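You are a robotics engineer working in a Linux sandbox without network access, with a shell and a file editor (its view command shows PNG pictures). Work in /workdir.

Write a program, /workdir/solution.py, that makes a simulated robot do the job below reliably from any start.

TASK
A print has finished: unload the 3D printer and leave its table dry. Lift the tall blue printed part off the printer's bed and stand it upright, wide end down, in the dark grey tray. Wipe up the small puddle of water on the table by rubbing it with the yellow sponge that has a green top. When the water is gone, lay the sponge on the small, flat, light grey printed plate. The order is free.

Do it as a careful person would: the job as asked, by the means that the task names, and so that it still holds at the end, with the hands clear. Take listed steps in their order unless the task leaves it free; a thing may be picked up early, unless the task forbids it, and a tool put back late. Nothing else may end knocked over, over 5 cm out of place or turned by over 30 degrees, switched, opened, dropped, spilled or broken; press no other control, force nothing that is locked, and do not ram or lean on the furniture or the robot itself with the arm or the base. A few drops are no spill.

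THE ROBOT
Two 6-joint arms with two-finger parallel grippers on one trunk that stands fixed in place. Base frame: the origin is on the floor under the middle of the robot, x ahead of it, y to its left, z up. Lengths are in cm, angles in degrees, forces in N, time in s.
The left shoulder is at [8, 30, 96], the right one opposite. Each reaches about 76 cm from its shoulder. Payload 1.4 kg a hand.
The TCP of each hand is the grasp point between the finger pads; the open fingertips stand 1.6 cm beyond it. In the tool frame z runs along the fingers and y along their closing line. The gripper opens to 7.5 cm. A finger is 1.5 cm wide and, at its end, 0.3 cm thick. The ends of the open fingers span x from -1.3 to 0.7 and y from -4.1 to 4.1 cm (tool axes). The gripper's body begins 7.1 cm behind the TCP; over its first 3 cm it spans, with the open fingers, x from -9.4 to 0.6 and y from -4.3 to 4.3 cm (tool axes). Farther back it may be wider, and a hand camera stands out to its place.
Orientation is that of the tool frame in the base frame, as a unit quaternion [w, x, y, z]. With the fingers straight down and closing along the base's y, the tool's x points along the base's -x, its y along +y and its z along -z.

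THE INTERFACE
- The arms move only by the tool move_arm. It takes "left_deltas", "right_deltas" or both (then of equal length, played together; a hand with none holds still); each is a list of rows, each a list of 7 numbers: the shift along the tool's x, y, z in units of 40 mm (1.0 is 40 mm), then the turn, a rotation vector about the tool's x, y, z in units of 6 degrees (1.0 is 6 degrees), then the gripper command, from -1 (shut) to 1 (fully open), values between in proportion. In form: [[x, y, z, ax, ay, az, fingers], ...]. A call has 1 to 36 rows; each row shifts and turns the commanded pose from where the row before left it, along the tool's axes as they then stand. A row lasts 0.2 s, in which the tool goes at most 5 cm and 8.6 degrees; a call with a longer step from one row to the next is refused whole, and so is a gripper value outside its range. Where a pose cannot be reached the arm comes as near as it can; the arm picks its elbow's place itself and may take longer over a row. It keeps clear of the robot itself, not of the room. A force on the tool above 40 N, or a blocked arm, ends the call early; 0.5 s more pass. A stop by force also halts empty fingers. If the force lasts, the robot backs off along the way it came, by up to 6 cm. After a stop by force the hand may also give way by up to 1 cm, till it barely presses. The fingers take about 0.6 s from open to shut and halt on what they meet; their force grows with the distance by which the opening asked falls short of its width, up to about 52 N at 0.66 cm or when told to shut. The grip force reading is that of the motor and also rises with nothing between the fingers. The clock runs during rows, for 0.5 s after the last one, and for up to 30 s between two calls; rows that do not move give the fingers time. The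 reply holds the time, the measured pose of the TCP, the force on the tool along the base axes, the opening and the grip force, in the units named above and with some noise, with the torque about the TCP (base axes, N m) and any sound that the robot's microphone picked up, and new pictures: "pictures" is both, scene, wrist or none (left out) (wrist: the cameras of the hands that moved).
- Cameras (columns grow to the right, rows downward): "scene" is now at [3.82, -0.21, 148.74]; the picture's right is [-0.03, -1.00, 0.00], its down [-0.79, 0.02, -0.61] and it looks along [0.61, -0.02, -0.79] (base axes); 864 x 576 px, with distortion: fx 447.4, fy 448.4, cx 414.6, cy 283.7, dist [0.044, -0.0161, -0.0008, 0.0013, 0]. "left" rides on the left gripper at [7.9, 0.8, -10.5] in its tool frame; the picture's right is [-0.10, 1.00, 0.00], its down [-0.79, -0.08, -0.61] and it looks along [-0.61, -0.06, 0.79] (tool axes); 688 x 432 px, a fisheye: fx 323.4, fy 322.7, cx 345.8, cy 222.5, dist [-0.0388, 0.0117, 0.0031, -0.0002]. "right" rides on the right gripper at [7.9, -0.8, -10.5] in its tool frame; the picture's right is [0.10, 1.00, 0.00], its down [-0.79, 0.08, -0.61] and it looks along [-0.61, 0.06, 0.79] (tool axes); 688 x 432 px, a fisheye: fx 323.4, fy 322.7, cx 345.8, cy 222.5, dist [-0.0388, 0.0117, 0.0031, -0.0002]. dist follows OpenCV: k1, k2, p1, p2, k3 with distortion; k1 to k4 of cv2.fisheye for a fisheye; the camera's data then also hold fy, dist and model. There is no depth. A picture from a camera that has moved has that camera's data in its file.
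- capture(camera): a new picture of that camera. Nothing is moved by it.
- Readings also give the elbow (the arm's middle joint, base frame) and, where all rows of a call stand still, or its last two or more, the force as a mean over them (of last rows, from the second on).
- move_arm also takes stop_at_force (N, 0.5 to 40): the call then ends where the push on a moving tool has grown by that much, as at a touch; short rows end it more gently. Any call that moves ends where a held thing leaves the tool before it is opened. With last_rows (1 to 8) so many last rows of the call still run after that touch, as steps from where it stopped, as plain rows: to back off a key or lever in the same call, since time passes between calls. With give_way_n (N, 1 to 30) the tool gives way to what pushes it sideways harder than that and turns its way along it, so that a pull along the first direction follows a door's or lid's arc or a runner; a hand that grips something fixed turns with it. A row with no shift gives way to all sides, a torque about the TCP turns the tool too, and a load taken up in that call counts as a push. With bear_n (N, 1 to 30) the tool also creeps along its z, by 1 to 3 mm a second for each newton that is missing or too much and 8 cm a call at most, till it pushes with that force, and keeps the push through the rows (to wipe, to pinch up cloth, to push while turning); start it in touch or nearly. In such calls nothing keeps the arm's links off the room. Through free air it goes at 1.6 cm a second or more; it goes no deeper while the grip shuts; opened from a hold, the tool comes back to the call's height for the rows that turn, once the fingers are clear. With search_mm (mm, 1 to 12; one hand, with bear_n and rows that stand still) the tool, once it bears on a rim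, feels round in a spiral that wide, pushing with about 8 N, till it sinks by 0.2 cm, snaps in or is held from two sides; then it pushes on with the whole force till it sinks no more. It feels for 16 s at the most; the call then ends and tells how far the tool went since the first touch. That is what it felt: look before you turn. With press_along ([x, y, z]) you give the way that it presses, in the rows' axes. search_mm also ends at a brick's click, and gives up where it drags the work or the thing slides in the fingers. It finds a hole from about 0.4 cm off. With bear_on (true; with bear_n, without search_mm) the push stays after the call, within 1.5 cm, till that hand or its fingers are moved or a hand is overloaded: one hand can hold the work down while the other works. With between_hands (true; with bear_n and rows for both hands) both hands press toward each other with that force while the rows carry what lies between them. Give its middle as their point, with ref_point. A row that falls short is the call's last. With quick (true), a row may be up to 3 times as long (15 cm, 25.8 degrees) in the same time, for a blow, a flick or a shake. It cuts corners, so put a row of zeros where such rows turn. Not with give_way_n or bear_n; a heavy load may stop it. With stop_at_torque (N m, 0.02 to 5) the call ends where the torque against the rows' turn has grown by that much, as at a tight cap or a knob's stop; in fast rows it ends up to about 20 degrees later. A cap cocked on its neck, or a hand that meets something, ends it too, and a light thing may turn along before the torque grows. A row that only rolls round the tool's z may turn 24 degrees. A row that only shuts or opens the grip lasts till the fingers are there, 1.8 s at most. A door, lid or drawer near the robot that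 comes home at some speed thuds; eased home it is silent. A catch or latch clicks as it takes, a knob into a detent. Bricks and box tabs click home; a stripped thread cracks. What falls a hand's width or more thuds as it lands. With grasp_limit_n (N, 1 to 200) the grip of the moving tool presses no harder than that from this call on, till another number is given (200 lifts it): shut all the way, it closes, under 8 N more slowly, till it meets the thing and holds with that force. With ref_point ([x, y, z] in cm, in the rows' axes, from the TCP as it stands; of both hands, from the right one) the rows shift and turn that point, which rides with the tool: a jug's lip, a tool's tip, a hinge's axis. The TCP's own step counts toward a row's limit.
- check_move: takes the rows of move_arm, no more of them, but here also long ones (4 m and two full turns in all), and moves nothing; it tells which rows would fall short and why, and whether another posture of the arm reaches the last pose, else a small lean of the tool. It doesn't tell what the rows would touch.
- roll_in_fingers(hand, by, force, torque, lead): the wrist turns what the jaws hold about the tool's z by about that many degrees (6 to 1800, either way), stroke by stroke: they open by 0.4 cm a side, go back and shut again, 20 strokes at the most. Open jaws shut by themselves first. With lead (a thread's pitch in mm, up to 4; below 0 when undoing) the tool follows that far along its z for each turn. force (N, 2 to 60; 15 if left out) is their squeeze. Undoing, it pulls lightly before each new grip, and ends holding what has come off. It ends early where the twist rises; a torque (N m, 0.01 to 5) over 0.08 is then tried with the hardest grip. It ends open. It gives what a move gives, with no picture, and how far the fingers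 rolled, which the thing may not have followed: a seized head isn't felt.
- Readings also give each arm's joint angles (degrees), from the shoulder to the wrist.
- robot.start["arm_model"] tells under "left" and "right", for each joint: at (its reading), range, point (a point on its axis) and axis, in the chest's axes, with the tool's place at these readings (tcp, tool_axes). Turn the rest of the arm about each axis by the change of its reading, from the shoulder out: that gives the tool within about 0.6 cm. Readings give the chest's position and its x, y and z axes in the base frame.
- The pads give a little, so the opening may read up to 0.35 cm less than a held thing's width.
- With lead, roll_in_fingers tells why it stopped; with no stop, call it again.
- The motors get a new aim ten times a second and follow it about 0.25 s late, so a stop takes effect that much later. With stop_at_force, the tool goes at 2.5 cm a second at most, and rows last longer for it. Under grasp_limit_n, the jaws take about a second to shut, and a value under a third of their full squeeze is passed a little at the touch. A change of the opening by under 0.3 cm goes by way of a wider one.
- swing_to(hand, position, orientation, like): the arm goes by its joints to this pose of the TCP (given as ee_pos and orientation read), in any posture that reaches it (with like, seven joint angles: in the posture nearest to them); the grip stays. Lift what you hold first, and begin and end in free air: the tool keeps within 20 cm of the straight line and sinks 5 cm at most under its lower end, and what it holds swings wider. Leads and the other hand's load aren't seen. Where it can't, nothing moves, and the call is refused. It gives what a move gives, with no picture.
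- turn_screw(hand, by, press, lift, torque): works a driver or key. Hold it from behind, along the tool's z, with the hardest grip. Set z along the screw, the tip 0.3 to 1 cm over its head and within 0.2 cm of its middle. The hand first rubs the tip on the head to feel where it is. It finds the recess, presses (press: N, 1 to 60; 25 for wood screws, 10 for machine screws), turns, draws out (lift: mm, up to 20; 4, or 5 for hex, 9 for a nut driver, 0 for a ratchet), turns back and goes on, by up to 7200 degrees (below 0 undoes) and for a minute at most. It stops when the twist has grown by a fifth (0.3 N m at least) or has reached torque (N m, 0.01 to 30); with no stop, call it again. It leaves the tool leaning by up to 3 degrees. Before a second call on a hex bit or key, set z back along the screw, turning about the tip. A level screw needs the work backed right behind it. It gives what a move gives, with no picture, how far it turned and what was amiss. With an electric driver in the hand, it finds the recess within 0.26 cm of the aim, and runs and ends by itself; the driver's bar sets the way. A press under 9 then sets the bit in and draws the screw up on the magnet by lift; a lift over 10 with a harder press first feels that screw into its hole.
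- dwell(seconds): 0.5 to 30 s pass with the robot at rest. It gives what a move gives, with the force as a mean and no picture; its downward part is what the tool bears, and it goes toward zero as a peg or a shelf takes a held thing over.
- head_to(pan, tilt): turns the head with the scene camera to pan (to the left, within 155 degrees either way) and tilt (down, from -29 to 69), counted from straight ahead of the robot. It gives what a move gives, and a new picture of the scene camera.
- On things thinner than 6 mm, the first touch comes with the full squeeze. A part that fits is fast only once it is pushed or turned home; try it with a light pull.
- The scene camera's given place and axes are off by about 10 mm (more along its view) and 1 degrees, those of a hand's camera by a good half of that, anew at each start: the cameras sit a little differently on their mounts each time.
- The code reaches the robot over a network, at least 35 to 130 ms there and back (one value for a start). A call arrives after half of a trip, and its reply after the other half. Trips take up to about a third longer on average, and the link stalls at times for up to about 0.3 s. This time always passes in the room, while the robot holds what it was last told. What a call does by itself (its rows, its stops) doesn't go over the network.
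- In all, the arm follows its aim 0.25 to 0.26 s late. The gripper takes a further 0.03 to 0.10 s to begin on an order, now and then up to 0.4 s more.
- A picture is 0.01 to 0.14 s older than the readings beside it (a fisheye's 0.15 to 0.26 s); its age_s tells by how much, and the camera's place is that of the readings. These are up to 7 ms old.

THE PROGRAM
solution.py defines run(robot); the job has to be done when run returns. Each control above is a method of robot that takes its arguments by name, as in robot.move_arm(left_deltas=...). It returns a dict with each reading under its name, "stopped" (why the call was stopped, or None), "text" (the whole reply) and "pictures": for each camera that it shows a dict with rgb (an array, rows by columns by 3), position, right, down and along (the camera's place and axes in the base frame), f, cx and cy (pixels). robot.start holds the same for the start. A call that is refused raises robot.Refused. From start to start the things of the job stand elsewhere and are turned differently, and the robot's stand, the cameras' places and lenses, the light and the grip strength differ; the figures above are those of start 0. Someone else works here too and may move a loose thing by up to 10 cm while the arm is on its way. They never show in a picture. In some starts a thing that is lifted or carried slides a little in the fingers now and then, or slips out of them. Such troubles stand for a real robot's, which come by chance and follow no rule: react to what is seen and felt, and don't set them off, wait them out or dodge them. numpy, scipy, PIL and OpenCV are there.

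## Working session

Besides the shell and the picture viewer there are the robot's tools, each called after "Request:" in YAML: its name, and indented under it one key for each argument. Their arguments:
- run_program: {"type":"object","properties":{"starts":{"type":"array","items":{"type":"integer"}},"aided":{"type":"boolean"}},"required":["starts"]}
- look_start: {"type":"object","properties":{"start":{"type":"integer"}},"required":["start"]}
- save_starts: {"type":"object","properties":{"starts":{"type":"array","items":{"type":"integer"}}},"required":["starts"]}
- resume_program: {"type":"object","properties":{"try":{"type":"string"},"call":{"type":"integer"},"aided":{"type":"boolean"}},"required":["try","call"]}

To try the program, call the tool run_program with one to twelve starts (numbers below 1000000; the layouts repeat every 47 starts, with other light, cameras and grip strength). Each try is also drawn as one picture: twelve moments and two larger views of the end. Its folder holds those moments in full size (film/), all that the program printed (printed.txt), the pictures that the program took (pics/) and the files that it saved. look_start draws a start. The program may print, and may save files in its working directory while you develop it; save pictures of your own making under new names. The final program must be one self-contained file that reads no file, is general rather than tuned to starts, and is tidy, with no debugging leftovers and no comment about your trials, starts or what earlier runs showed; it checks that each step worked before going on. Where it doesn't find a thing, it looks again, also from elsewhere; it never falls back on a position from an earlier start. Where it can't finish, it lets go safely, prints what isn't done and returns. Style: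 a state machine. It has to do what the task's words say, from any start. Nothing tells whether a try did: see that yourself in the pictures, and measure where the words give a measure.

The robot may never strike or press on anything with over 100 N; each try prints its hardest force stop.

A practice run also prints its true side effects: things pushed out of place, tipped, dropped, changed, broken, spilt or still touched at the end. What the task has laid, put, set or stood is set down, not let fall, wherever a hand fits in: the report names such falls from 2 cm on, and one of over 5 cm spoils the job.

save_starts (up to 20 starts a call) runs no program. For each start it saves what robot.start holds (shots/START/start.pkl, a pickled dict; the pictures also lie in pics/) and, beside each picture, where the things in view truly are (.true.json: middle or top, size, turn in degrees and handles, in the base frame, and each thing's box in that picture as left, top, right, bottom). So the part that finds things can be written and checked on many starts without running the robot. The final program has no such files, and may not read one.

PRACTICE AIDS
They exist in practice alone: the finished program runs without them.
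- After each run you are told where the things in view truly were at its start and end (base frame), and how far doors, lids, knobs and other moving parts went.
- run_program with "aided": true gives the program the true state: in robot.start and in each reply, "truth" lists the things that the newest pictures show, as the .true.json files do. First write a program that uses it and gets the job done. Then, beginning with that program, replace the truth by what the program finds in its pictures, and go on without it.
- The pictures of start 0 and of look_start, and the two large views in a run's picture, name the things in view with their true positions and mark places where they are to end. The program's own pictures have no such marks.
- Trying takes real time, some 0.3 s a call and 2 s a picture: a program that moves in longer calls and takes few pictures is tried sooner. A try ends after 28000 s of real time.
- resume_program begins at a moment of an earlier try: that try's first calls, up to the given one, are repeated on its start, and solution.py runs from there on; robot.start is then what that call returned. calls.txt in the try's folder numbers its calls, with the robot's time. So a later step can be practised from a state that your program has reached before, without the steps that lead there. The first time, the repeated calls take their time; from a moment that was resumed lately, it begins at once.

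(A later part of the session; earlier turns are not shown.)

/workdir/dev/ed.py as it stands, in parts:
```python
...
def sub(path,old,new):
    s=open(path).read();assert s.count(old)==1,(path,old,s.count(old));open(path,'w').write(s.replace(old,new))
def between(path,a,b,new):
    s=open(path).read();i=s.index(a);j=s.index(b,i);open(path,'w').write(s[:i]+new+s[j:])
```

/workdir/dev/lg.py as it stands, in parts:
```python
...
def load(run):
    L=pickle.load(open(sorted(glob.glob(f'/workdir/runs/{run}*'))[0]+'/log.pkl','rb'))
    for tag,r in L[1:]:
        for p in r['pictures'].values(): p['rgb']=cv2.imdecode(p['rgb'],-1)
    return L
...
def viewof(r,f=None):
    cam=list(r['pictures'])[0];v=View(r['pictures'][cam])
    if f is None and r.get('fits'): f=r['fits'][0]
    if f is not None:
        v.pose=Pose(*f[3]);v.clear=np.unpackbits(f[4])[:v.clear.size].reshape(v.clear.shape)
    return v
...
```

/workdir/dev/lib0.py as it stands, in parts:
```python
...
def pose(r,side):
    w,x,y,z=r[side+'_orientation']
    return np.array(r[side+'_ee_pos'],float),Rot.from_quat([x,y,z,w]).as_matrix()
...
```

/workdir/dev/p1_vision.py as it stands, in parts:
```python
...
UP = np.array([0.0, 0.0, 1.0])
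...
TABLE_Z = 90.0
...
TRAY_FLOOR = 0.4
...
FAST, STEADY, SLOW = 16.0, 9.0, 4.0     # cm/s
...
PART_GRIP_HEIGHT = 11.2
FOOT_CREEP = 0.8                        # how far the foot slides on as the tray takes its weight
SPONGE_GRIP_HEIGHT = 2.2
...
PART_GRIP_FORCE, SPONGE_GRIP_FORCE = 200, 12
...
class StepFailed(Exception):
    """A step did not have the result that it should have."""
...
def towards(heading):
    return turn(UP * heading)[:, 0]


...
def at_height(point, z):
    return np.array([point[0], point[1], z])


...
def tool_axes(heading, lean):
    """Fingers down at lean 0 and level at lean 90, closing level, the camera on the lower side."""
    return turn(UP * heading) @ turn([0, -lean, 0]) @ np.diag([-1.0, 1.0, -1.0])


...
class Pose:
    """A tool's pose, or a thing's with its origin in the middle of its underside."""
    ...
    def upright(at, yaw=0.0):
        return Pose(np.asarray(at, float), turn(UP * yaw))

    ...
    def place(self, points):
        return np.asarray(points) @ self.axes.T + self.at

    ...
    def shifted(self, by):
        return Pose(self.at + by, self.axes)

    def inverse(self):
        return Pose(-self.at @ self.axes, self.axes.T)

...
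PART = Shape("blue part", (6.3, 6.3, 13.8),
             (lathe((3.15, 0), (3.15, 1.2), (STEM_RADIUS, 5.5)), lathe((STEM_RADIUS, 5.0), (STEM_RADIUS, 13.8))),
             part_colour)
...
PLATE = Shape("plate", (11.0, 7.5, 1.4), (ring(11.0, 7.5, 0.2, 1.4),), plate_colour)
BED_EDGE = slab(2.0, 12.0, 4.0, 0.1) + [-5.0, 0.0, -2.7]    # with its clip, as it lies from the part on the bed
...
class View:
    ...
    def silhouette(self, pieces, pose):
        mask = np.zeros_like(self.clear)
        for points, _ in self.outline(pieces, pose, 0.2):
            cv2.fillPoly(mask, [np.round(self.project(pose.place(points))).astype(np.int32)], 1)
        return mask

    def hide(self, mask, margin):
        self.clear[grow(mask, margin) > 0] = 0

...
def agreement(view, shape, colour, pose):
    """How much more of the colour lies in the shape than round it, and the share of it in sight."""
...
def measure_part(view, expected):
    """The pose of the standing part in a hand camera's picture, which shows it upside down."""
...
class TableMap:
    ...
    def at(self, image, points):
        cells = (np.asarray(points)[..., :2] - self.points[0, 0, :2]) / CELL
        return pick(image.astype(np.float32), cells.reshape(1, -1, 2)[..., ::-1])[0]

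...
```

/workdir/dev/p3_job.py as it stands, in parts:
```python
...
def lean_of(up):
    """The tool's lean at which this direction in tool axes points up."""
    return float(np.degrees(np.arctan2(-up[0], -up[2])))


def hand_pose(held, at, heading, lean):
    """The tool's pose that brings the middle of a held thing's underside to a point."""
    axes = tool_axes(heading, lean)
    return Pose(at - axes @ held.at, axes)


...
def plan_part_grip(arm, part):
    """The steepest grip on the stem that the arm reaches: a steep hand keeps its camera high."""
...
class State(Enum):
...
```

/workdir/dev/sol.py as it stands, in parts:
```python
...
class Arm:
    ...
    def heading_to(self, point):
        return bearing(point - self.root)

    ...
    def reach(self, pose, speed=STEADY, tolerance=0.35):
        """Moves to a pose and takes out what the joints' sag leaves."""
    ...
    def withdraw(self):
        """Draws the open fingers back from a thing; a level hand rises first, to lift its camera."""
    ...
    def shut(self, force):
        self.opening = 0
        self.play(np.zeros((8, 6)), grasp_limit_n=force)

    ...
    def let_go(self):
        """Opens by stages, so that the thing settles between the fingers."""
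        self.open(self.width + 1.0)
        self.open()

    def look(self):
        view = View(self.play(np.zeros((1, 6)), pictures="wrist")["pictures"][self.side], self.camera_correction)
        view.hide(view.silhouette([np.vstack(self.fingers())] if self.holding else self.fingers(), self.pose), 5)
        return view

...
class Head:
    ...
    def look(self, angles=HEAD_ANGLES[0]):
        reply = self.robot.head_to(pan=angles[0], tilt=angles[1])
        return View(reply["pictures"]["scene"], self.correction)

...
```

```bash
cd /workdir/dev; head -c 29000 p3_job.py
```

```text
# ---------------------------------------------------------------- choosing poses

def choose(candidates, merit):
    return max(candidates, key=merit)


def lean_of(up):
    """The tool's lean at which this direction in tool axes points up."""
    return float(np.degrees(np.arctan2(-up[0], -up[2])))


def hand_pose(held, at, heading, lean):
    """The tool's pose that brings the middle of a held thing's underside to a point."""
    axes = tool_axes(heading, lean)
    return Pose(at - axes @ held.at, axes)


def placing(arm, held, at, heading, lean):
    """The same pose as the arm reads it, with the errors that were found at the grip."""
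    return hand_pose(held, at + arm.height_error * UP, heading, lean - arm.lean_error)


def rests_on(thing, support, shape, margin):
    offset = np.abs(support.local(thing.at)[:2])
    return bool(np.all(offset < np.array(shape.size[:2]) / 2 - margin)) and thing.tilt < 20


def plan_part_grip(arm, part):
    """The steepest grip on the stem that the arm reaches: a steep hand keeps its camera high."""
    point = part.place([0, 0, PART_GRIP_HEIGHT])
    heading = arm.heading_to(point)
    grips = [Pose(point - short * towards(heading), tool_axes(heading, lean))
             for lean in range(72, 107) for short in (0.0, 0.3, 0.6, 0.9)]

    def merit(grip):
        leeway, lean = arm.leeway(grip), lean_of(grip.axes[2])
        return (3 * min(leeway, 0.4) + min(leeway, 0.6) - 0.03 * lean - 0.05 * max(lean - 100, 0)
                - 0.3 * flat_distance(grip.at, point) ** 2)

    return choose(grips, merit)


def plan_lift(arm, rise):
    """A higher pose within reach, from which the part's foot swings out rather than back."""
    ahead, lean = towards(arm.heading), lean_of(arm.pose.axes[2])

    def lifted(back, pitch):
        return Pose(arm.pose.at + rise * UP - back * ahead, turn(np.cross(ahead, UP) * pitch) @ arm.pose.axes)

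    return lifted(*choose(product(np.arange(0, 2.1, 0.3), (0, 2, 4) if lean > 80 else (0,)),
                          lambda c: min(arm.leeway(lifted(*c)), 0.6) - 0.1 * c[0] - 0.02 * c[1]))


def plan_set_down(arm, held, things):
    """A pose that stands the part in the tray while the low hand camera clears the rim and the table.

    The hand comes from the left of the head's line of sight, so that the head sees the part's foot.
    """
    tray = things[TRAY]
    edges = np.vstack([pose.place(shape.edges()) for shape, pose in things.items() if shape is not PART])

    def setting(along, twist, tip):
        spot = tray.place([along, 0, TRAY_FLOOR + PART.size[0] / 2 * np.sin(np.radians(tip))])
        heading = arm.heading_to(spot) + twist
        return spot - FOOT_CREEP * towards(heading), heading, lean_of(held.axes[:, 2]) - tip

    def merit(choice):
        along, twist, tip = choice
        camera = hand_pose(held, *setting(*choice)).place(HAND_CAMERA)
        gap = min(np.linalg.norm(edges - camera, axis=1).min(), camera[2] - TABLE_Z) - HAND_CAMERA_RADIUS
        leeway = arm.leeway(placing(arm, held, *setting(*choice)).shifted(HOVER * UP))
        nearer = (tray.axes[0, 0] * along) <= 0
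        return (min(gap, 2.0) + 2 * min(leeway, 1.0) - 0.04 * tip - 0.003 * abs(twist + 10) - 0.02 * max(twist, 0)
                - (0.07 if nearer else 0.3) * abs(along))

    choices = product((0, -1.5, 1.5, -3, 3), range(-30, 11, 10), range(0, 16, 3))
    return placing(arm, held, *setting(*choose(choices, merit)))


def plan_sponge_grip(arm, sponge, goals):
    """A grip across the sponge, leaning as far as it takes to reach the places where it has to go."""

    def gripping(lean, flip, roll):
        point = sponge.place([0, 0, SPONGE_GRIP_HEIGHT + 0.03 * abs(roll)])
        return Pose(point, turn(roll * sponge.axes[:, 0]) @ tool_axes(sponge.yaw + flip, lean))

    def merit(choice):
        lean, _, roll = choice
        grip = gripping(*choice)
        poses = [grip, grip.shifted(-7 * grip.axes[:, 2])]
        poses += [Pose(at_height(goal, TABLE_Z + 9), tool_axes(arm.heading_to(goal), lean)) for goal in goals]
        return min(*map(arm.leeway, poses), 1.5) - 0.04 * abs(lean - 32) - 0.06 * abs(roll)

    return gripping(*choose(product(range(24, 47, 2), (0, 180), range(-15, 16, 3)), merit))


def plan_wipe(arm, held, table, water, part):
    """The hand's path: down on the dry table beside the water, across it, then to and fro."""
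    middle, lean = water.mean(axis=0), lean_of(held.axes[:, 2])
    footprint = SPONGE.edges(1.5) * [1, 1, 0]

    def room(at, heading):
        return min(table.at(table.room, Pose.upright(at, heading).place(footprint)).min(),
                   arm.freedom(hand_pose(held, at, heading, lean), part))

    def beside(heading, side):
        way = towards(heading + side)
        return middle + way * (((water - middle) @ way).max() + (footprint @ towards(side)).max() + 1.0)

    def merit(choice):
        twist, side = choice
        heading = arm.heading_to(middle) + twist
        rooms = [room(at, heading) for at in np.linspace(beside(heading, side), middle, 3)]
        return min(*rooms, 2.5) - 0.01 * abs(twist) + 0.3 * abs(np.sin(np.radians(side)))

    twist, side = choose(product((0, -15, 15, -30, 30), range(0, 360, 45)), merit)
    heading = arm.heading_to(middle) + twist
    strokes = [-5.0 * towards(side)] + [np.array([x, y, 0]) for x in (0, -2.2, 2.2, 0) for y in (-4.8, 4.8)]
    path = [beside(heading, side)]
    for stroke in strokes:
        ends = [middle + share * turn(UP * heading) @ stroke for share in (1.0, 0.8, 0.6, 0.4)]
        path.append(next((end for end in ends if room(end, heading) > 0.3), middle))
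    return [placing(arm, held, at, heading, lean) for at in path]


def plan_lay(arm, held, plate, part):
    """A pose that lays the sponge on the plate, as nearly along it as the arm allows."""
    spot = plate.place([0, 0, PLATE.size[2]])

    def laying(skew):
        return hand_pose(held, spot, plate.yaw + skew, lean_of(held.axes[:, 2]))

    def merit(skew):
        pose = laying(skew)
        return min(arm.freedom(pose, part), arm.leeway(pose.shifted(HOVER * UP)), 1.2) - 0.02 * abs(wrap(skew, 180))

    return laying(choose(range(-180, 180, 6), merit))


def plan_lookouts(arm, goal, part):
    """Poses near a goal from which the hand camera sees past the sponge, the freest first."""
    side = goal.axes[:, 1]
    back = np.cross(UP, side)
    poses = [goal.shifted(way) for way in (HOVER * UP + 3 * back + 9 * side, HOVER * UP + 3 * back - 9 * side,
                                           11 * UP + 5 * back)]
    return sorted((p for p in poses if arm.freedom(p, part) > 0.3), key=lambda p: -arm.freedom(p, part))


def plan_put_down(arm, held, table, part):
    """A pose that sets a held thing on the table where there is room for it and for the hand camera."""
    lean = lean_of(held.axes[:, 2])

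    def putting(spot):
        return placing(arm, held, spot, arm.heading_to(spot), min(lean, max(lean - 12, 85)))

    def merit(spot):
        pose = putting(spot)
        room = table.at(table.room, [spot, pose.place(HAND_CAMERA)])
        return min(room[0] - 4, room[1], arm.freedom(pose, part), 5.0) - 0.03 * flat_distance(spot, arm.pose.at)

    return putting(choose(grid((38, 62, -44, 44), TABLE_Z, 4).reshape(-1, 3), merit))


# ---------------------------------------------------------------- the job

class State(Enum):
    PREPARE = auto()
    SURVEY = auto()
    GRASP_PART = auto()
    LIFT_PART = auto()
    SET_PART = auto()
    GRASP_SPONGE = auto()
    CHECK_WATER = auto()
    WIPE = auto()
    LAY_SPONGE = auto()
    RECOVER = auto()
    PUT_DOWN = auto()
    FINISHED = auto()


class Job:
    """Each state has a method of its name, which returns the next state or raises StepFailed."""

    def __init__(self, robot):
        self.robot = robot
        self.left, self.right = self.arms = Arm(robot, "left"), Arm(robot, "right")
        self.head = Head(robot, self.arms)
        self.visits = Counter()
        self.things = {}        # shape -> pose, as last seen
        self.held = None        # the pose in tool axes of what is being carried
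        self.view = None        # the last picture of the whole table, and its map
        self.table = None
        self.puddle = None      # where the water was first seen
        self.water = None       # the points that were wet at the last look
        self.undone = ["nothing has been done"]

    def run(self):
        state = State.PREPARE
        while state is not State.FINISHED:
            self.visits[state] += 1
            try:
                state = getattr(self, state.name.lower())()
            except (StepFailed, self.robot.Refused) as trouble:
                print(f"{state.name} failed: {trouble}")
                state = State.RECOVER if self.visits[State.RECOVER] < SETBACKS + 2 * ATTEMPTS else State.FINISHED
        print("Not done: " + "; ".join(self.undone) + "." if self.undone else "The job is done.")

    def may_try(self, state):
        return self.visits[state] < ATTEMPTS and self.visits[State.RECOVER] < SETBACKS

    # -------- seeing

    def look_round(self, wanted):
        """Finds the things and the water; turns the head to look again while something wanted is missing."""
        plate, self.things = self.things.get(PLATE), {}
        for angles in HEAD_ANGLES:
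            view = self.head.look(angles)
            self.head.hide_arms(view)
            found = self.find_things(view, plate)
            table = TableMap(view, found)
            self.things = {**found, **self.things}
            if angles == HEAD_ANGLES[0] or self.puddle is None:
                self.view, self.table = view, table
                self.water = table.water(PUDDLE_AREA) if self.puddle is None else table.water(DROP_AREA, self.puddle)
            if self.puddle is None and self.water is not None:
                self.puddle = self.water.mean(axis=0)
            if self.puddle is not None and all(shape in self.things for shape in wanted):
                return

    def find_things(self, view, last_plate):
        """A plate that the sponge covers keeps the place where it was last seen."""
        part = find_part(view)
        sponge = None if self.right.holding else find_flat(view, SPONGE)
        for shape, pose in ((PART, part), (SPONGE, sponge)):
            if pose:
                view.hide(view.silhouette(shape.pieces, pose), 2)
        tray, plate = find_flat(view, TRAY), find_flat(view, PLATE)
        if sponge and not plate and last_plate and flat_distance(sponge.at, last_plate.at) < 8:
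            plate = last_plate
        if sponge and plate and flat_distance(sponge.at, plate.at) < 5:
            middle = view.project(sponge.place([0, 0, SPONGE.size[2] / 2]))
            base = TABLE_Z + PLATE.size[2]
            sponge = Pose(at_height(view.on_level(middle, base + SPONGE.size[2] / 2), base), sponge.axes)
        return {shape: pose for shape, pose in zip((PART, SPONGE, TRAY, PLATE), (part, sponge, tray, plate)) if pose}

    def feel_and_see(self, arm, shape):
        """Checks that the thing is still in the hand, and measures how it lies there."""
        if not arm.holding:
            raise StepFailed(f"the {shape.name} is not in the hand")
        view = arm.look()
        slack = (1.5, 0.2, 0.4, 2, 4, 2) if shape is PART else (1.0, 0.3, 1.0, 0, 0, 0)
        pose = best_fit(view, shape, shape.colour(view), [arm.pose @ self.held], slack, 24, arm.pose)
        if pose and shape is PART:
            self.held = arm.pose.inverse() @ pose
        return view

    # -------- states

    def prepare(self):
        for arm in self.arms:
            arm.calibrate()
        return State.SURVEY

    def survey(self):
        """With the hands out of the way, sees what is left to do."""
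        for arm in self.arms:
            arm.go_aside(21, 56, 60, 20)
        self.look_round((PART, TRAY, SPONGE, PLATE))
        part, tray, sponge, plate = (self.things.get(shape) for shape in (PART, TRAY, SPONGE, PLATE))
        standing = part and tray and not on_bed(part) and rests_on(part, tray, TRAY, 2.5)
        laid = sponge and plate and rests_on(sponge, plate, PLATE, 1.5)
        checks = {"the blue part does not stand in the tray": standing,
                  "the water was not found": self.puddle is not None,
                  "the table is still wet": self.water is None,
                  "the sponge does not lie on the plate": laid}
        self.undone = [fault for fault, good in checks.items() if not good]
        if not standing and part and tray and self.may_try(State.GRASP_PART):
            return State.GRASP_PART
        to_wipe = self.water is not None and self.may_try(State.WIPE)
        if sponge and (to_wipe or (plate and not laid)) and self.may_try(State.GRASP_SPONGE):
            return State.GRASP_SPONGE
        return State.FINISHED

    def grasp_part(self):
        """Closes in on the stem by stages, measuring it anew at each."""
        arm, part = self.left, self.things[PART]
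        arm.go_aside(34, 33, 0, 40)
        distances = [17.0, 8.0, 0.0]
        for _ in range(8):
            grip = plan_part_grip(arm, part)
            heading = arm.heading_to(grip.at)
            stage = grip.shifted(-distances[0] * towards(heading))
            if distances[0] > 10:
                arm.reach(Pose(stage.at, tool_axes(heading, min(lean_of(grip.axes[2]), 88))), FAST, 1.5)
            else:
                arm.reach(stage, SLOW, 0.4)
            seen = measure_part(arm.look(), part)
            if not seen:
                raise StepFailed("the hand camera does not see the blue part")
            point = seen.place([0, 0, PART_GRIP_HEIGHT])
            error = np.linalg.norm(point - part.place([0, 0, PART_GRIP_HEIGHT]))
            part = Pose.upright(point - PART_GRIP_HEIGHT * UP)
            if error < 0.7 + distances[0] / 4:
                distances.pop(0)
            if not distances:
                arm.shut(PART_GRIP_FORCE)
                self.held = arm.pose.inverse() @ seen
                arm.height_error = seen.at[2] - self.things[PART].at[2]
                arm.lean_error = lean_of(arm.pose.axes[2]) - lean_of(self.held.axes[:, 2])
                return State.LIFT_PART
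        raise StepFailed("the hand did not get round the blue part")

    def lift_part(self):
        """Lifts the part clear of the bed's clips before drawing it out of the printer."""
        arm = self.left
        if not 2.3 < arm.width < 3.8:
            arm.open()
            raise StepFailed("the fingers did not close on the stem")
        start = arm.pose @ self.held
        for rise in (5.0, 1.5, 1.5):
            arm.move(plan_lift(arm, rise), speed=SLOW)
            self.feel_and_see(arm, PART)
            if (arm.pose @ self.held).at[2] > start.at[2] + 2.8:
                if on_bed(start):
                    arm.shift(-14 * towards(arm.heading))
                return State.SET_PART
        raise StepFailed("the blue part did not come up")

    def set_part(self):
        """Carries the part low till it hangs over the tray as that lies now, and lowers it till it stands."""
        arm = self.left
        for _ in range(5):
            self.feel_and_see(arm, PART)
            self.see_tray()
            goal = plan_set_down(arm, self.held, self.things)
            above = goal.shifted(HOVER * UP)
            if np.linalg.norm(above.at - arm.pose.at) < 3.5:
                break
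            if arm.pose.at[2] > above.at[2] + 3:
                arm.shift(UP * (above.at[2] + 1 - arm.pose.at[2]))
            arm.reach(above, tolerance=1.0)
        else:
            raise StepFailed("the part did not get over the tray")
        if arm.touch_down(goal) > 1.6:
            arm.shift(HOVER * UP)
            raise StepFailed("the part came to rest above the tray's floor")
        arm.let_go()
        arm.withdraw()
        return State.SURVEY

    def see_tray(self):
        """Finds the tray relative to the foot of the part in the hand."""
        for angles in HEAD_ANGLES:
            view = self.head.look(angles)
            part = (self.left.pose @ self.held).shifted(-self.left.height_error * UP)
            foot = find_foot(view, part)
            if foot:
                self.head.learn(FOOT, view, foot, part)
            self.head.hide_arms(view)
            view.hide(view.silhouette(PART.pieces, part), 3)
            tray = find_flat(view, TRAY, self.things[TRAY])
            if tray:
                self.things[TRAY] = tray
                return
            self.left.shift(8 * towards(self.left.heading + 135))
        raise StepFailed("the tray is not in sight")

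    def grasp_sponge(self):
        """Closes in on the sponge by stages, measuring it anew at each."""
        arm, sponge = self.right, self.things[SPONGE]
        goals = [self.things[PLATE].at] if PLATE in self.things else []
        if self.water is not None:
            goals.append(self.puddle + 2 * towards(arm.heading_to(self.puddle)))
        distances = [12.0, 6.0]
        for _ in range(6):
            grip = plan_sponge_grip(arm, sponge, goals)
            arm.reach(arm.stand_off(grip, -distances[0] * grip.axes[:, 2]),
                      *((FAST, 1.5) if distances[0] > 10 else (SLOW, 0.5)))
            seen = measure_flat(arm.look(), SPONGE, sponge)
            if not seen:
                raise StepFailed("the hand camera does not see the sponge")
            if flat_distance(seen.at, sponge.at) < distances[0] / 3:
                distances.pop(0)
            sponge = seen
            if not distances:
                break
        else:
            raise StepFailed("the hand did not get over the sponge")
        first_seen = self.things[SPONGE]
        if flat_distance(sponge.at, first_seen.at) < 3.5:
            self.head.learn(SPONGE, self.view, first_seen, Pose(at_height(sponge.at, first_seen.at[2]), sponge.axes))
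        arm.reach(plan_sponge_grip(arm, sponge, goals), SLOW, 0.3)
        held = arm.pose.inverse() @ sponge
        self.held = Pose(held.at * [1, 0, 1], tool_axes(0, lean_of(held.axes[:, 2])).T)
        arm.height_error = sponge.at[2] - first_seen.at[2]
        arm.shut(SPONGE_GRIP_FORCE)
        arm.shift(-6 * arm.pose.axes[:, 2])
        self.feel_and_see(arm, SPONGE)
        return State.CHECK_WATER

    def check_water(self):
        arm = self.right
        arm.go_aside(32, 40, 15, lean_of(self.held.axes[:, 2]))
        self.feel_and_see(arm, SPONGE)
        self.look_round((PLATE,))
        if arm.width < SPONGE_HOLD_WIDTH and self.may_try(State.PUT_DOWN):
            return State.PUT_DOWN
        if self.water is not None and self.may_try(State.WIPE):
            return State.WIPE
        return State.LAY_SPONGE

    def wipe(self):
        arm = self.right
        path = plan_wipe(arm, self.held, self.table, self.water, self.things.get(PART))
        arm.move(arm.stand_off(path[0].shifted(HOVER * UP), 3 * UP))
        arm.touch_down(path[0])
        arm.shift(*np.diff([pose.at for pose in path], axis=0), speed=6.0)
        arm.shift(HOVER * UP)
        return State.CHECK_WATER

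    def lay_sponge(self):
        """Measures the plate with the hand camera, past the sponge, and lowers the sponge on to it."""
        arm, plate, part = self.right, self.things.get(PLATE), self.things.get(PART)
        if not plate:
            raise StepFailed("the plate is not in sight")
        seen = None
        for lookout in plan_lookouts(arm, plan_lay(arm, self.held, plate, part), part):
            arm.reach(lookout, FAST, 1.5)
            view = self.feel_and_see(arm, SPONGE)
            view.hide(view.silhouette(SPONGE.pieces, arm.pose @ self.held), 12)
            seen = measure_flat(view, PLATE, plate.shifted(arm.height_error * UP))
            if seen:
                break
        if not seen and self.visits[State.LAY_SPONGE] == 1:
            raise StepFailed("the hand camera does not see the plate")
        goal = plan_lay(arm, self.held, seen or plate.shifted(arm.height_error * UP), part)
        arm.move(goal.shifted(HOVER * UP), speed=STEADY)
        arm.touch_down(goal)
        arm.shift(SINK_STEP * UP, speed=SLOW)
        arm.let_go()
        arm.withdraw()
        return State.SURVEY

    def recover(self):
        """Takes up the work again with what is still in a hand; clears an empty hand away."""
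        for arm, last_step, first_step in ((self.left, State.SET_PART, State.SET_PART),
                                           (self.right, State.LAY_SPONGE, State.CHECK_WATER)):
            if arm.holding and self.may_try(last_step):
                return first_step
            if arm.holding and self.visits[State.PUT_DOWN] < ATTEMPTS:
                return State.PUT_DOWN
        for arm in self.arms:
            if arm.pose.at[0] > 26:
                arm.open()
                arm.withdraw()
        return State.SURVEY

    def put_down(self):
        """Sets the thing in the hand on a free spot of the table, to grip it anew or to give up on it."""
        arm = self.left if self.left.holding else self.right
        goal = plan_put_down(arm, self.held, self.table, self.things.get(PART) if arm is self.right else None)
        arm.rise_to(goal.at[2] + HOVER)
        arm.move(goal.shifted(HOVER * UP), speed=STEADY)
        arm.touch_down(goal)
        arm.let_go()
        arm.withdraw()
        return State.SURVEY


def run(robot):
    Job(robot).run()
```

```bash
cd /workdir/dev; cat harness.py build.sh ed.py lg.py ov.py; ls ../runs; ls ../runs/* | head -40
```

```text
# ======== development harness (not part of the final program)
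import pickle as _pickle, time as _time, traceback as _tb, contextlib as _cl
np.set_printoptions(precision=2, suppress=True, linewidth=200)
_LOG = []
_STATE = ['']
_TRUTH = {}
_NAMES = {"blue part": 'blue printed part', "foot of the blue part": 'blue printed part', "tray": 'finished parts tray', "sponge": 'sponge', "plate": 'grey printed plate'}


class _Proxy:
    def __init__(s, robot):
        s._r = robot; s.start = robot.start; s.Refused = robot.Refused; s.n = 0
        _LOG.append(('start', robot.start))

    def __getattr__(s, name):
        f = getattr(s._r, name)

        def call(**kw):
            r = f(**kw); s.n += 1
            for t in r.get('truth') or []:
                o = _TRUTH.get(t['name'])
                mine = {'blue printed part': ('LIFT_PART', 'SET_PART', 'RAISE_PART'), 'sponge': ('GRASP_SPONGE', 'CHECK_WATER', 'WIPE', 'LAY_SPONGE')}.get(t['name'], ())
                if o and 'centre' in t and np.linalg.norm(np.subtract(t['centre'], o['centre'])) > 1.5 and not (o['st'] in mine and (t['name'] != 'sponge' or o['st'] != 'GRASP_SPONGE' or o['centre'][2] > 94 or t['centre'][2] > 94)) and not (_STATE[0] in mine and t['centre'][2] > 94):
                    print(f"MOVED {t['name']} {o['centre']} -> {t['centre']} yaw {o.get('yaw')} -> {t.get('yaw')} at #{s.n}")
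                _TRUTH[t['name']] = {**t, 'st': _STATE[0]}
            q = dict(r); q['pictures'] = {c: {**p, 'rgb': cv2.imencode('.png', np.ascontiguousarray(p['rgb']))[1]} for c, p in (r.get('pictures') or {}).items()}
            q['kw'] = kw; q['call'] = name
            _LOG.append((_STATE[0], q))
            side = 'left' if 'left_deltas' in kw else 'right' if 'right_deltas' in kw else None
            if side:
                w, x, y, z = r[side + '_orientation']; R = Rotation.from_quat([x, y, z, w]).as_matrix()
                d = np.array(kw[side + '_deltas'])
                print(f"  #{s.n} t={r['time']} {side[0]} n={len(d)} d={np.linalg.norm(d[:, :3].sum(0)) * 4:.1f} at={np.array(r[side + '_ee_pos'])} hd={bearing(R[:, 1]) - 90:.0f} lean={lean_of(R[2]):.1f} w={r[side + '_width']} F={r[side + '_wrist_force']} {'PIC' if q['pictures'] else ''} {r['stopped'] or ''}" + (' | ' + ' '.join(l for l in r['text'].split('\n') if 'sound' in l.lower() or 'heard' in l.lower()) if 'sound' in r['text'].lower() or 'heard' in r['text'].lower() else ''))
            else:
                print(f"  #{s.n} t={r.get('time')} {name} {kw}")
            return r
        return call


def _wrap():
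    g = globals()
    bf = g['best_fit']

    def best_fit_logged(view, shape, colour, guesses, *a, **k):
        p = bf(view, shape, colour, guesses, *a, **k)
        t = _TRUTH.get(_NAMES[shape.name])
        tt = f" truth {t['centre']} {t.get('yaw', '')} {t.get('tilt', '')}" if t else ''
        if p is None: print(f"    fit {shape.name} {'hand' if view.fisheye else 'head'}: NONE of {len(guesses)}{tt}")
        else:
            sc = agreement(view, shape, colour, p)
            print(f"    fit {shape.name} {'hand' if view.fisheye else 'head'}: mid {p.place([0, 0, shape.size[2] / 2])} yaw {p.yaw:.0f} tilt {rotvec(swing(UP, p.axes[:, 2]))[:2].round(1)} agr {sc[0]:.2f}/{sc[1]:.2f}{tt}")
        _LOG[-1][1].setdefault('fits', []).append((shape.name, view.fisheye, None if p is None else (p.at, p.axes), (view.pose.at, view.pose.axes), np.packbits(view.clear), [(q.at, q.axes) for q in guesses]))
        return p
    g['best_fit'] = best_fit_logged
    td = Arm.touch_down

    def td_logged(self, z):
        print('    touch_down to', z.at)
        d = td(self, z); print(f'    touch {d:.2f} above expected, height_error {self.height_error:.2f}'); return d
    Arm.touch_down = td_logged
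    for st in State:
        if hasattr(Job, st.name.lower()):
            def mk(f, n):
                def h(self):
                    _STATE[0] = n; print('==', n)
                    out = f(self)
                    if n == 'PREPARE': print('    corr', [a.pose.axes.T @ a.look().given.axes @ a.camera_correction.at for a in self.arms] if 0 else [a.camera_correction.at for a in self.arms])
                    if n in ('SURVEY', 'CHECK_WATER'): print('    water', None if self.water is None else (self.water.mean(0), len(self.water) * CELL ** 2), self.undone if n == 'SURVEY' else '', 'headcorr', self.head.correction.at, rotvec(self.head.correction.axes))
                    if self.held is not None and n not in ('SURVEY', 'RECOVER'): print(f'    held at {self.held.at} lean {lean_of(self.held.axes[:, 2]):.1f}')
                    return out
                return h
            setattr(Job, st.name.lower(), mk(getattr(Job, st.name.lower()), st.name))


_wrap()
_run = run


def run(robot):
    try:
        with open('trace.txt', 'w') as f, _cl.redirect_stdout(f):
            _run(_Proxy(robot))
    except Exception:
        _tb.print_exc(); print(_tb.format_exc())
    finally:
        _pickle.dump(_LOG, open('log.pkl', 'wb'))
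        if _TRUTH:
            for a, b in (('blue printed part', 'finished parts tray'), ('sponge', 'grey printed plate')):
                if a in _TRUTH and b in _TRUTH:
                    print(a[:6], Pose.upright(_TRUTH[b]['centre'], _TRUTH[b]['yaw']).local(_TRUTH[a]['centre']).round(1), _TRUTH[a].get('tilt', ''), end='; ')
        lines = open('trace.txt').read().split('\n')
        print(' '.join(l[3:] if l.startswith('==') else '\n' + l + '\n' for l in lines if l and not l.startswith(' ')).replace('PREPARE SURVEY GRASP_PART LIFT_PART SET_PART SURVEY', 'part-ok').replace('GRASP_SPONGE CHECK_WATER WIPE CHECK_WATER LAY_SPONGE SURVEY', 'sponge-ok'))
#!/bin/bash
cd /workdir/dev
cat p1_vision.py p2_robot.py p3_job.py > sol.py
if [ "$1" = final ]; then cp sol.py ../solution.py; else cat sol.py harness.py > ../solution.py; fi
python3 -c "import sol" && wc -l ../solution.py
V,R,J='/workdir/dev/p1_vision.py','/workdir/dev/p2_robot.py','/workdir/dev/p3_job.py'
def sub(path,old,new):
    s=open(path).read();assert s.count(old)==1,(path,old,s.count(old));open(path,'w').write(s.replace(old,new))
def between(path,a,b,new):
    s=open(path).read();i=s.index(a);j=s.index(b,i);open(path,'w').write(s[:i]+new+s[j:])
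import sys,pickle,glob,cv2,numpy as np
from sol import *
from ov import overlay,sheet
np.set_printoptions(precision=2,suppress=True,linewidth=200)
SH={s.name:s for s in(PART,TRAY,SPONGE,PLATE,FOOT)}
def load(run):
    L=pickle.load(open(sorted(glob.glob(f'/workdir/runs/{run}*'))[0]+'/log.pkl','rb'))
    for tag,r in L[1:]:
        for p in r['pictures'].values(): p['rgb']=cv2.imdecode(p['rgb'],-1)
    return L
def toolof(r,side):
    w,x,y,z=r[side+'_orientation'];return Pose(np.array(r[side+'_ee_pos']),Rotation.from_quat([x,y,z,w]).as_matrix())
def viewof(r,f=None):
    cam=list(r['pictures'])[0];v=View(r['pictures'][cam])
    if f is None and r.get('fits'): f=r['fits'][0]
    if f is not None:
        v.pose=Pose(*f[3]);v.clear=np.unpackbits(f[4])[:v.clear.size].reshape(v.clear.shape)
    return v
def full(r,sc=.6,label=''):
    v=viewof(r,r['fits'][-1] if r.get('fits') else None)
    im=(255*(np.clip(v.rgb,0,255)/255)**.8*(0.65+.35*v.clear[...,None])).astype('uint8').copy()
    for f in r.get('fits',[]):
        if f[2] is not None:
            p=Pose(*f[2]);v.pose=Pose(*f[3])
            for pts,_ in v.outline(SH[f[0]].pieces,p,.3):
                for q in v.project(p.place(pts)): cv2.circle(im,(int(round(q[0])),int(round(q[1]))),1,(255,0,0),-1)
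    im=cv2.resize(im,(int(864*sc),int(560*sc)),interpolation=cv2.INTER_AREA);cv2.putText(im,label,(4,16),0,.5,(255,255,0));return im
if __name__=='__main__':
    ims=[]
    for arg in sys.argv[2:]:
        run,ks=arg.split(':');L=load(run)
        ks=[int(k) for k in ks.split(',')] if ks[0].isdigit() else [k for k,(t,r) in enumerate(L) if t==ks and r['pictures']]
        ims+=[full(L[k][1],float(sys.argv[1]),f'{run} #{k} {L[k][0]}') for k in ks]
    sheet(ims,max(1,int(1.85/float(sys.argv[1]))))
import numpy as np, cv2
def overlay(v,sh,pose,size=330,colour=None,label=''):
    px=np.vstack([v.project(pose.place(p)) for p,_ in v.outline(sh.pieces,pose,0.15)])
    c=(px.max(0)+px.min(0))/2;r=(px.max(0)-px.min(0)).max()*.65;k=size/(2*r)
    M=np.array([[k,0,size/2-k*c[0]],[0,k,size/2-k*c[1]]])
    img=(255*(np.clip(v.rgb,0,255)/255)**.7)*(0.6+0.4*v.clear[...,None]) if colour is None else np.repeat(colour[...,None]*255,3,2)
    im=np.clip(cv2.warpAffine(img.astype('float32'),M,(size,size),flags=cv2.INTER_LINEAR),0,255).astype('uint8').copy()
    for q in px@M[:,:2].T+M[:,2]: cv2.circle(im,(int(round(q[0])),int(round(q[1]))),1,(255,0,0),-1)
    cv2.putText(im,label,(3,14),0,.45,(255,255,0))
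    return im
def sheet(ims,n,path='/workdir/dev/z.jpg'):
    ims=list(ims)
    while len(ims)%n: ims.append(ims[0]*0)
    cv2.imwrite(path,np.vstack([np.hstack(ims[i:i+n]) for i in range(0,len(ims),n)])[...,::-1])
004_start1
005_start18
006_start0
007_start0
007_start1
008_start2
008_start3
008_start4
008_start5
008_start6
008_start7
008_start8
008_start9
009_start10
009_start12
009_start13
009_start14
009_start3
009_start4
009_start8
009_start9
../runs/004_start1:
calls.txt
film
film.png
log.pkl
pics
printed.txt
solution.py

../runs/005_start18:
calls.txt
film
film.png
log.pkl
pics
printed.txt
solution.py

../runs/006_start0:
calls.txt
film
film.png
log.pkl
pics
printed.txt
solution.py

../runs/007_start0:
calls.txt
film
film.png
log.pkl
pics
printed.txt
solution.py

../runs/007_start1:
calls.txt
film
film.png
```

```bash
cd /workdir/dev; sed -n 1,60p ../runs/009_start4/trace.txt | cut -c1-220; cat > z.py <<'E'
from lg import *
L=load('009_start4')
for k,(t,r) in enumerate(L):
    if t=='GRASP_PART' and r.get('fits'):
        f=r['fits'][0]
        v=viewof(r,f)
        exp=Pose(*f[5][0])
        v.hide(v.silhouette([BED_EDGE],exp),3)
        c=PART.colour(v)
        print(k,f[2] is not None,agreement(v,PART,c,exp),measure_part(v,exp) is not None)
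E
python3 z.py
```

```text
== PREPARE
  #1 t=0.8 l n=1 d=0.0 at=[ 30.33  30.2  103.23] hd=-0 lean=-0.8 w=7.5 F=[0.2, 0.4, -0.2] PIC 
  #2 t=2.2 l n=4 d=9.9 at=[ 28.99  40.02 102.96] hd=0 lean=11.5 w=7.5 F=[2.4, 0.9, 1.9]  
  #3 t=3.0 l n=1 d=0.0 at=[ 28.99  40.04 102.95] hd=0 lean=11.5 w=7.5 F=[1.9, 1.7, 1.8] PIC 
  #4 t=4.9 r n=6 d=17.5 at=[ 30.01 -29.92 103.1 ] hd=0 lean=12.1 w=7.5 F=[2.0, -1.4, 1.7]  
  #5 t=5.7 r n=1 d=0.0 at=[ 30.01 -29.92 103.09] hd=0 lean=12.0 w=7.5 F=[0.3, -0.3, 1.2] PIC 
  #6 t=7.3 r n=4 d=10.1 at=[ 28.86 -40.09 102.99] hd=-1 lean=11.9 w=7.5 F=[-4.3, 4.3, -4.5]  
  #7 t=8.1 r n=1 d=0.0 at=[ 28.87 -40.09 103.  ] hd=-1 lean=12.1 w=7.5 F=[-1.8, 2.1, -2.8] PIC 
    corr [array([-0.04, -0.66, -0.29]), array([ 0.09, -0.03, -0.03])]
== SURVEY
  #8 t=10.6 l n=9 d=17.1 at=[ 21.    55.59 102.78] hd=59 lean=19.7 w=7.5 F=[-2.4, -5.3, -5.0]  
  #9 t=13.0 r n=9 d=17.0 at=[ 20.91 -55.63 102.74] hd=-60 lean=19.0 w=7.5 F=[-1.9, 4.0, -3.8]  
  #10 t=14.1 head_to {'pan': 0, 'tilt': 47}
    fit blue part head: mid [ 82.22  22.82 105.8 ] yaw 0 tilt [-0. -0.] agr 0.81/1.00 truth [81.0, 23.9, 105.8] -90.0 0
    fit sponge head: mid [ 39.7  -33.56  91.6 ] yaw 166 tilt [-0. -0.] agr 0.85/1.00 truth [39.9, -32.0, 91.6]  
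    fit tray head: mid [64.31  0.81 91.4 ] yaw 117 tilt [-0.  0.] agr 0.90/1.00 truth [63.4, 1.9, 91.4] -63.0 0
    fit plate head: mid [ 45.66 -11.08  90.7 ] yaw 66 tilt [0. 0.] agr 0.94/1.00 truth [45.4, -10.1, 90.7] -113.0 0
    water (array([ 57.32, -21.43,  90.  ]), 26.6875) ['the blue part does not stand in the tray', 'the table is still wet', 'the sponge does not lie on the plate'] headcorr [0. 0. 0.] [0. 0. 0.]
== GRASP_PART
  #11 t=17.1 l n=9 d=25.0 at=[ 34.2   33.43 103.38] hd=0 lean=40.2 w=7.5 F=[0.0, 1.3, 2.9]  
  #12 t=19.9 l n=11 d=31.3 at=[ 64.21  24.98 109.3 ] hd=-5 lean=87.1 w=7.5 F=[-5.2, 1.0, -0.8]  
  #13 t=20.7 l n=1 d=0.0 at=[ 64.2   24.96 109.31] hd=-5 lean=87.1 w=7.5 F=[-3.2, 0.4, -0.7] PIC 
    fit blue part hand: mid [ 82.06  23.54 102.07] yaw -0 tilt [-2.2  2. ] agr 0.91/1.00 truth [81.0, 23.9, 105.8] -90.0 0
  #14 t=24.1 l n=13 d=10.2 at=[ 74.12  24.2  106.81] hd=-5 lean=99.2 w=7.5 F=[-6.2, 0.5, 0.3]  
  #15 t=24.9 l n=1 d=0.5 at=[ 74.1   24.22 107.28] hd=-5 lean=100.4 w=7.5 F=[-1.2, 0.5, 1.0]  
  #16 t=26.0 l n=2 d=0.9 at=[ 74.    24.42 106.7 ] hd=-5 lean=99.6 w=7.5 F=[0.2, -0.9, 1.8]  
  #17 t=26.8 l n=1 d=0.0 at=[ 74.    24.42 106.69] hd=-5 lean=99.6 w=7.5 F=[-0.1, 0.0, 1.5] PIC 
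    fit blue part hand: mid [ 82.7   23.57 102.82] yaw -0 tilt [-1.7  5.6] agr 0.94/1.00 truth [81.0, 23.9, 105.8] -90.0 0
  #18 t=29.9 l n=11 d=8.3 at=[ 82.38  23.66 104.9 ] hd=-5 lean=102.3 w=7.5 F=[-2.8, 0.3, 1.2]  
  #19 t=31.1 l n=3 d=2.2 at=[ 82.26  23.77 106.55] hd=-5 lean=105.0 w=7.5 F=[9.2, -1.0, -0.9]  
  #20 t=31.8 l n=1 d=0.6 at=[ 82.22  23.76 106.89] hd=-5 lean=105.2 w=7.5 F=[5.7, -2.0, -1.0]  
  #21 t=32.6 l n=1 d=0.0 at=[ 82.22  23.77 106.91] hd=-5 lean=105.2 w=7.5 F=[6.8, -0.8, -0.8] PIC 
    fit blue part hand: NONE of 2 truth [81.0, 23.9, 105.8] -90.0 0
GRASP_PART failed: the hand camera does not see the blue part
== RECOVER
  #22 t=34.1 l n=4 d=0.0 at=[ 82.21  23.77 106.92] hd=-5 lean=105.2 w=7.5 F=[7.6, -0.6, -1.2]  
  #23 t=36.1 l n=7 d=11.0 at=[ 71.18  24.74 106.64] hd=-5 lean=104.6 w=7.5 F=[4.6, -0.4, -2.9]  
  #24 t=39.1 l n=12 d=36.3 at=[ 34.03  32.86 103.01] hd=1 lean=41.3 w=7.5 F=[-0.3, -1.2, -0.6]  
== SURVEY
  #25 t=41.5 l n=9 d=25.4 at=[ 21.08  55.9  103.21] hd=59 lean=20.6 w=7.5 F=[-1.9, -4.6, -4.0]  
  #26 t=42.6 head_to {'pan': 0, 'tilt': 47}
    fit blue part head: mid [ 82.21  22.83 105.8 ] yaw 0 tilt [-0. -0.] agr 0.81/1.00 truth [81.0, 23.9, 105.8] -90.0 0
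    fit sponge head: mid [ 39.69 -33.57  91.6 ] yaw 166 tilt [-0. -0.] agr 0.85/1.00 truth [39.9, -32.0, 91.6]  
    fit tray head: mid [64.31  0.81 91.4 ] yaw 117 tilt [-0.  0.] agr 0.89/1.00 truth [63.4, 1.9, 91.4] -63.0 0
    fit plate head: mid [ 45.67 -11.08  90.7 ] yaw 66 tilt [0. 0.] agr 0.94/1.00 truth [45.4, -10.1, 90.7] -113.0 0
    water (array([ 57.39, -21.45,  90.  ]), 26.9375) ['the blue part does not stand in the tray', 'the table is still wet', 'the sponge does not lie on the plate'] headcorr [0. 0. 0.] [0. 0. 0.]
== GRASP_PART
  #27 t=45.7 l n=9 d=25.2 at=[ 34.18  33.22 103.44] hd=0 lean=39.8 w=7.5 F=[0.9, 0.5, 2.3]  
  #28 t=48.5 l n=11 d=31.2 at=[ 64.14  25.06 109.69] hd=-5 lean=87.5 w=7.5 F=[-6.7, 1.9, -2.7]  
  #29 t=49.3 l n=1 d=0.0 at=[ 64.16  25.09 109.75] hd=-5 lean=87.7 w=7.5 F=[-4.8, -0.3, -0.7] PIC 
    fit blue part hand: mid [ 81.98  23.54 102.06] yaw -0 tilt [-2.   2.5] agr 0.90/1.00 truth [81.0, 23.9, 105.8] -90.0 0
  #30 t=52.6 l n=13 d=10.1 at=[ 73.67  24.24 106.57] hd=-5 lean=95.8 w=7.5 F=[-5.4, -0.1, 0.4]  
  #31 t=53.5 l n=1 d=0.0 at=[ 73.67  24.24 106.58] hd=-5 lean=95.8 w=7.5 F=[-5.4, 0.3, 0.0] PIC 
    fit blue part hand: mid [ 82.68  23.51 102.87] yaw -0 tilt [-1.4  5.8] agr 0.94/1.00 truth [81.0, 23.9, 105.8] -90.0 0
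  #32 t=56.4 l n=11 d=8.6 at=[ 82.51  23.48 106.62] hd=-5 lean=104.4 w=7.5 F=[-9.3, 0.8, 0.0]  
  #33 t=57.2 l n=1 d=0.6 at=[ 82.01  23.59 108.95] hd=-5 lean=107.9 w=7.5 F=[5.6, -1.2, 0.5]  
  #34 t=58.4 l n=3 d=1.8 at=[ 82.17  23.73 106.98] hd=-5 lean=104.6 w=7.5 F=[-4.3, 0.0, 1.5]  
  #35 t=59.2 l n=1 d=0.0 at=[ 82.17  23.73 106.99] hd=-5 lean=104.6 w=7.5 F=[-3.4, 0.8, 0.3] PIC 
    fit blue part hand: NONE of 2 truth [81.0, 23.9, 105.8] -90.0 0
GRASP_PART failed: the hand camera does not see the blue part
13 True (0.37170499563217163, 0.7988489208633094) True
17 True (0.8374809622764587, 1.0) True
21 False (0.4496851861476898, 0.47476679516228704) False
29 True (0.3728574812412262, 0.8308921438082557) True
31 True (0.8309364914894104, 1.0) True
35 False (0.5041037201881409, 0.5558350253037971) True
43 True (0.3771117329597473, 0.8384514626691894) True
45 True (0.8212418556213379, 1.0) True
50 False (0.48587965965270996, 0.39189642637436384) False
58 True (0.3801853060722351, 0.8380896052047908) True
60 True (0.8554940819740295, 1.0) True
64 False (0.44577959179878235, 0.7531874101294136) True
72 True (0.3735004663467407, 0.867581998474447) True
76 True (0.8437298536300659, 1.0) True
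81 False (0.4260488748550415, 0.6046221482889734) False
89 True (0.37846142053604126, 0.8184610883557636) True
93 True (0.8397611975669861, 1.0) True
98 False (0.3935759365558624, 0.8306622900173779) False
```

```bash
cd /workdir/dev; cat > z.py <<'E'
from ed import *
sub(V,'''FOOT_CREEP = 0.8                        # how far the foot slides on as the tray takes its weight''',
'''CREEP = 0.8                             # how far the soft arm gives way outward as its load touches down''')
sub(J,'spot - FOOT_CREEP * towards(heading)','spot - CREEP * towards(heading)')
sub(J,'''        return hand_pose(held, spot, plate.yaw + skew, lean_of(held.axes[:, 2]))
''','''        heading = plate.yaw + skew
        return hand_pose(held, spot - CREEP * towards(heading), heading, lean_of(held.axes[:, 2]))
''')
sub(J,'''        if pose and shape is PART:
''','''        if pose:
''')
between(J,'''        distances = [17.0, 8.0, 0.0]''','''    def lift_part''','''        distances, seen = [17.0, 8.0, 0.0], None
        for _ in range(8):
            grip = plan_part_grip(arm, part)
            heading = arm.heading_to(grip.at)
            stage = grip.shifted(-distances[0] * towards(heading))
            if distances[0] > 10:
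                arm.reach(Pose(stage.at, tool_axes(heading, min(lean_of(grip.axes[2]), 88))), FAST, 1.5)
            else:
                arm.reach(stage, SLOW, 0.4)
            view = arm.look()
            still_there = distances[0] == 0 and agreement(view, PART, PART.colour(view), seen)[0] > 0.3
            seen = measure_part(view, part) or (still_there and seen)
            if not seen:
                raise StepFailed("the hand camera does not see the blue part")
            point = seen.place([0, 0, PART_GRIP_HEIGHT])
            error = np.linalg.norm(point - part.place([0, 0, PART_GRIP_HEIGHT]))
            part = Pose.upright(point - PART_GRIP_HEIGHT * UP)
            if error < 0.7 + distances[0] / 4:
                distances.pop(0)
            if not distances:
                arm.shut(PART_GRIP_FORCE)
                self.held = arm.pose.inverse() @ seen
                arm.height_error = seen.at[2] - self.things[PART].at[2]
                arm.lean_error = lean_of(arm.pose.axes[2]) - lean_of(self.held.axes[:, 2])
                return State.LIFT_PART
        raise StepFailed("the hand did not get round the blue part")

''')
sub(J,'''        self.held = None        # the pose in tool axes of what is being carried
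''','''        self.obstacle = None    # the tall part's last known pose, which the right arm keeps clear of
        self.held = None        # the pose in tool axes of what is being carried
''')
sub(J,'''            self.things = {**found, **self.things}
''','''            self.things = {**found, **self.things}
            self.obstacle = self.things.get(PART, self.obstacle)
''')
sub(J,'self.table, self.water, self.things.get(PART))','self.table, self.water, self.obstacle)')
sub(J,'arm, plate, part = self.right, self.things.get(PLATE), self.things.get(PART)','arm, plate, part = self.right, self.things.get(PLATE), self.obstacle')
sub(J,'self.things.get(PART) if arm is self.right else None','self.obstacle if arm is self.right else None')
sub(J,'''        arm.let_go()
        arm.withdraw()
        return State.SURVEY

    def see_tray''','''        self.obstacle = Pose.upright(at_height((arm.pose @ self.held).at, TABLE_Z + TRAY_FLOOR))
        arm.let_go()
        arm.withdraw()
        return State.SURVEY

    def see_tray''')
E
python3 z.py; ./build.sh
```

```text
1333 ../solution.py
```

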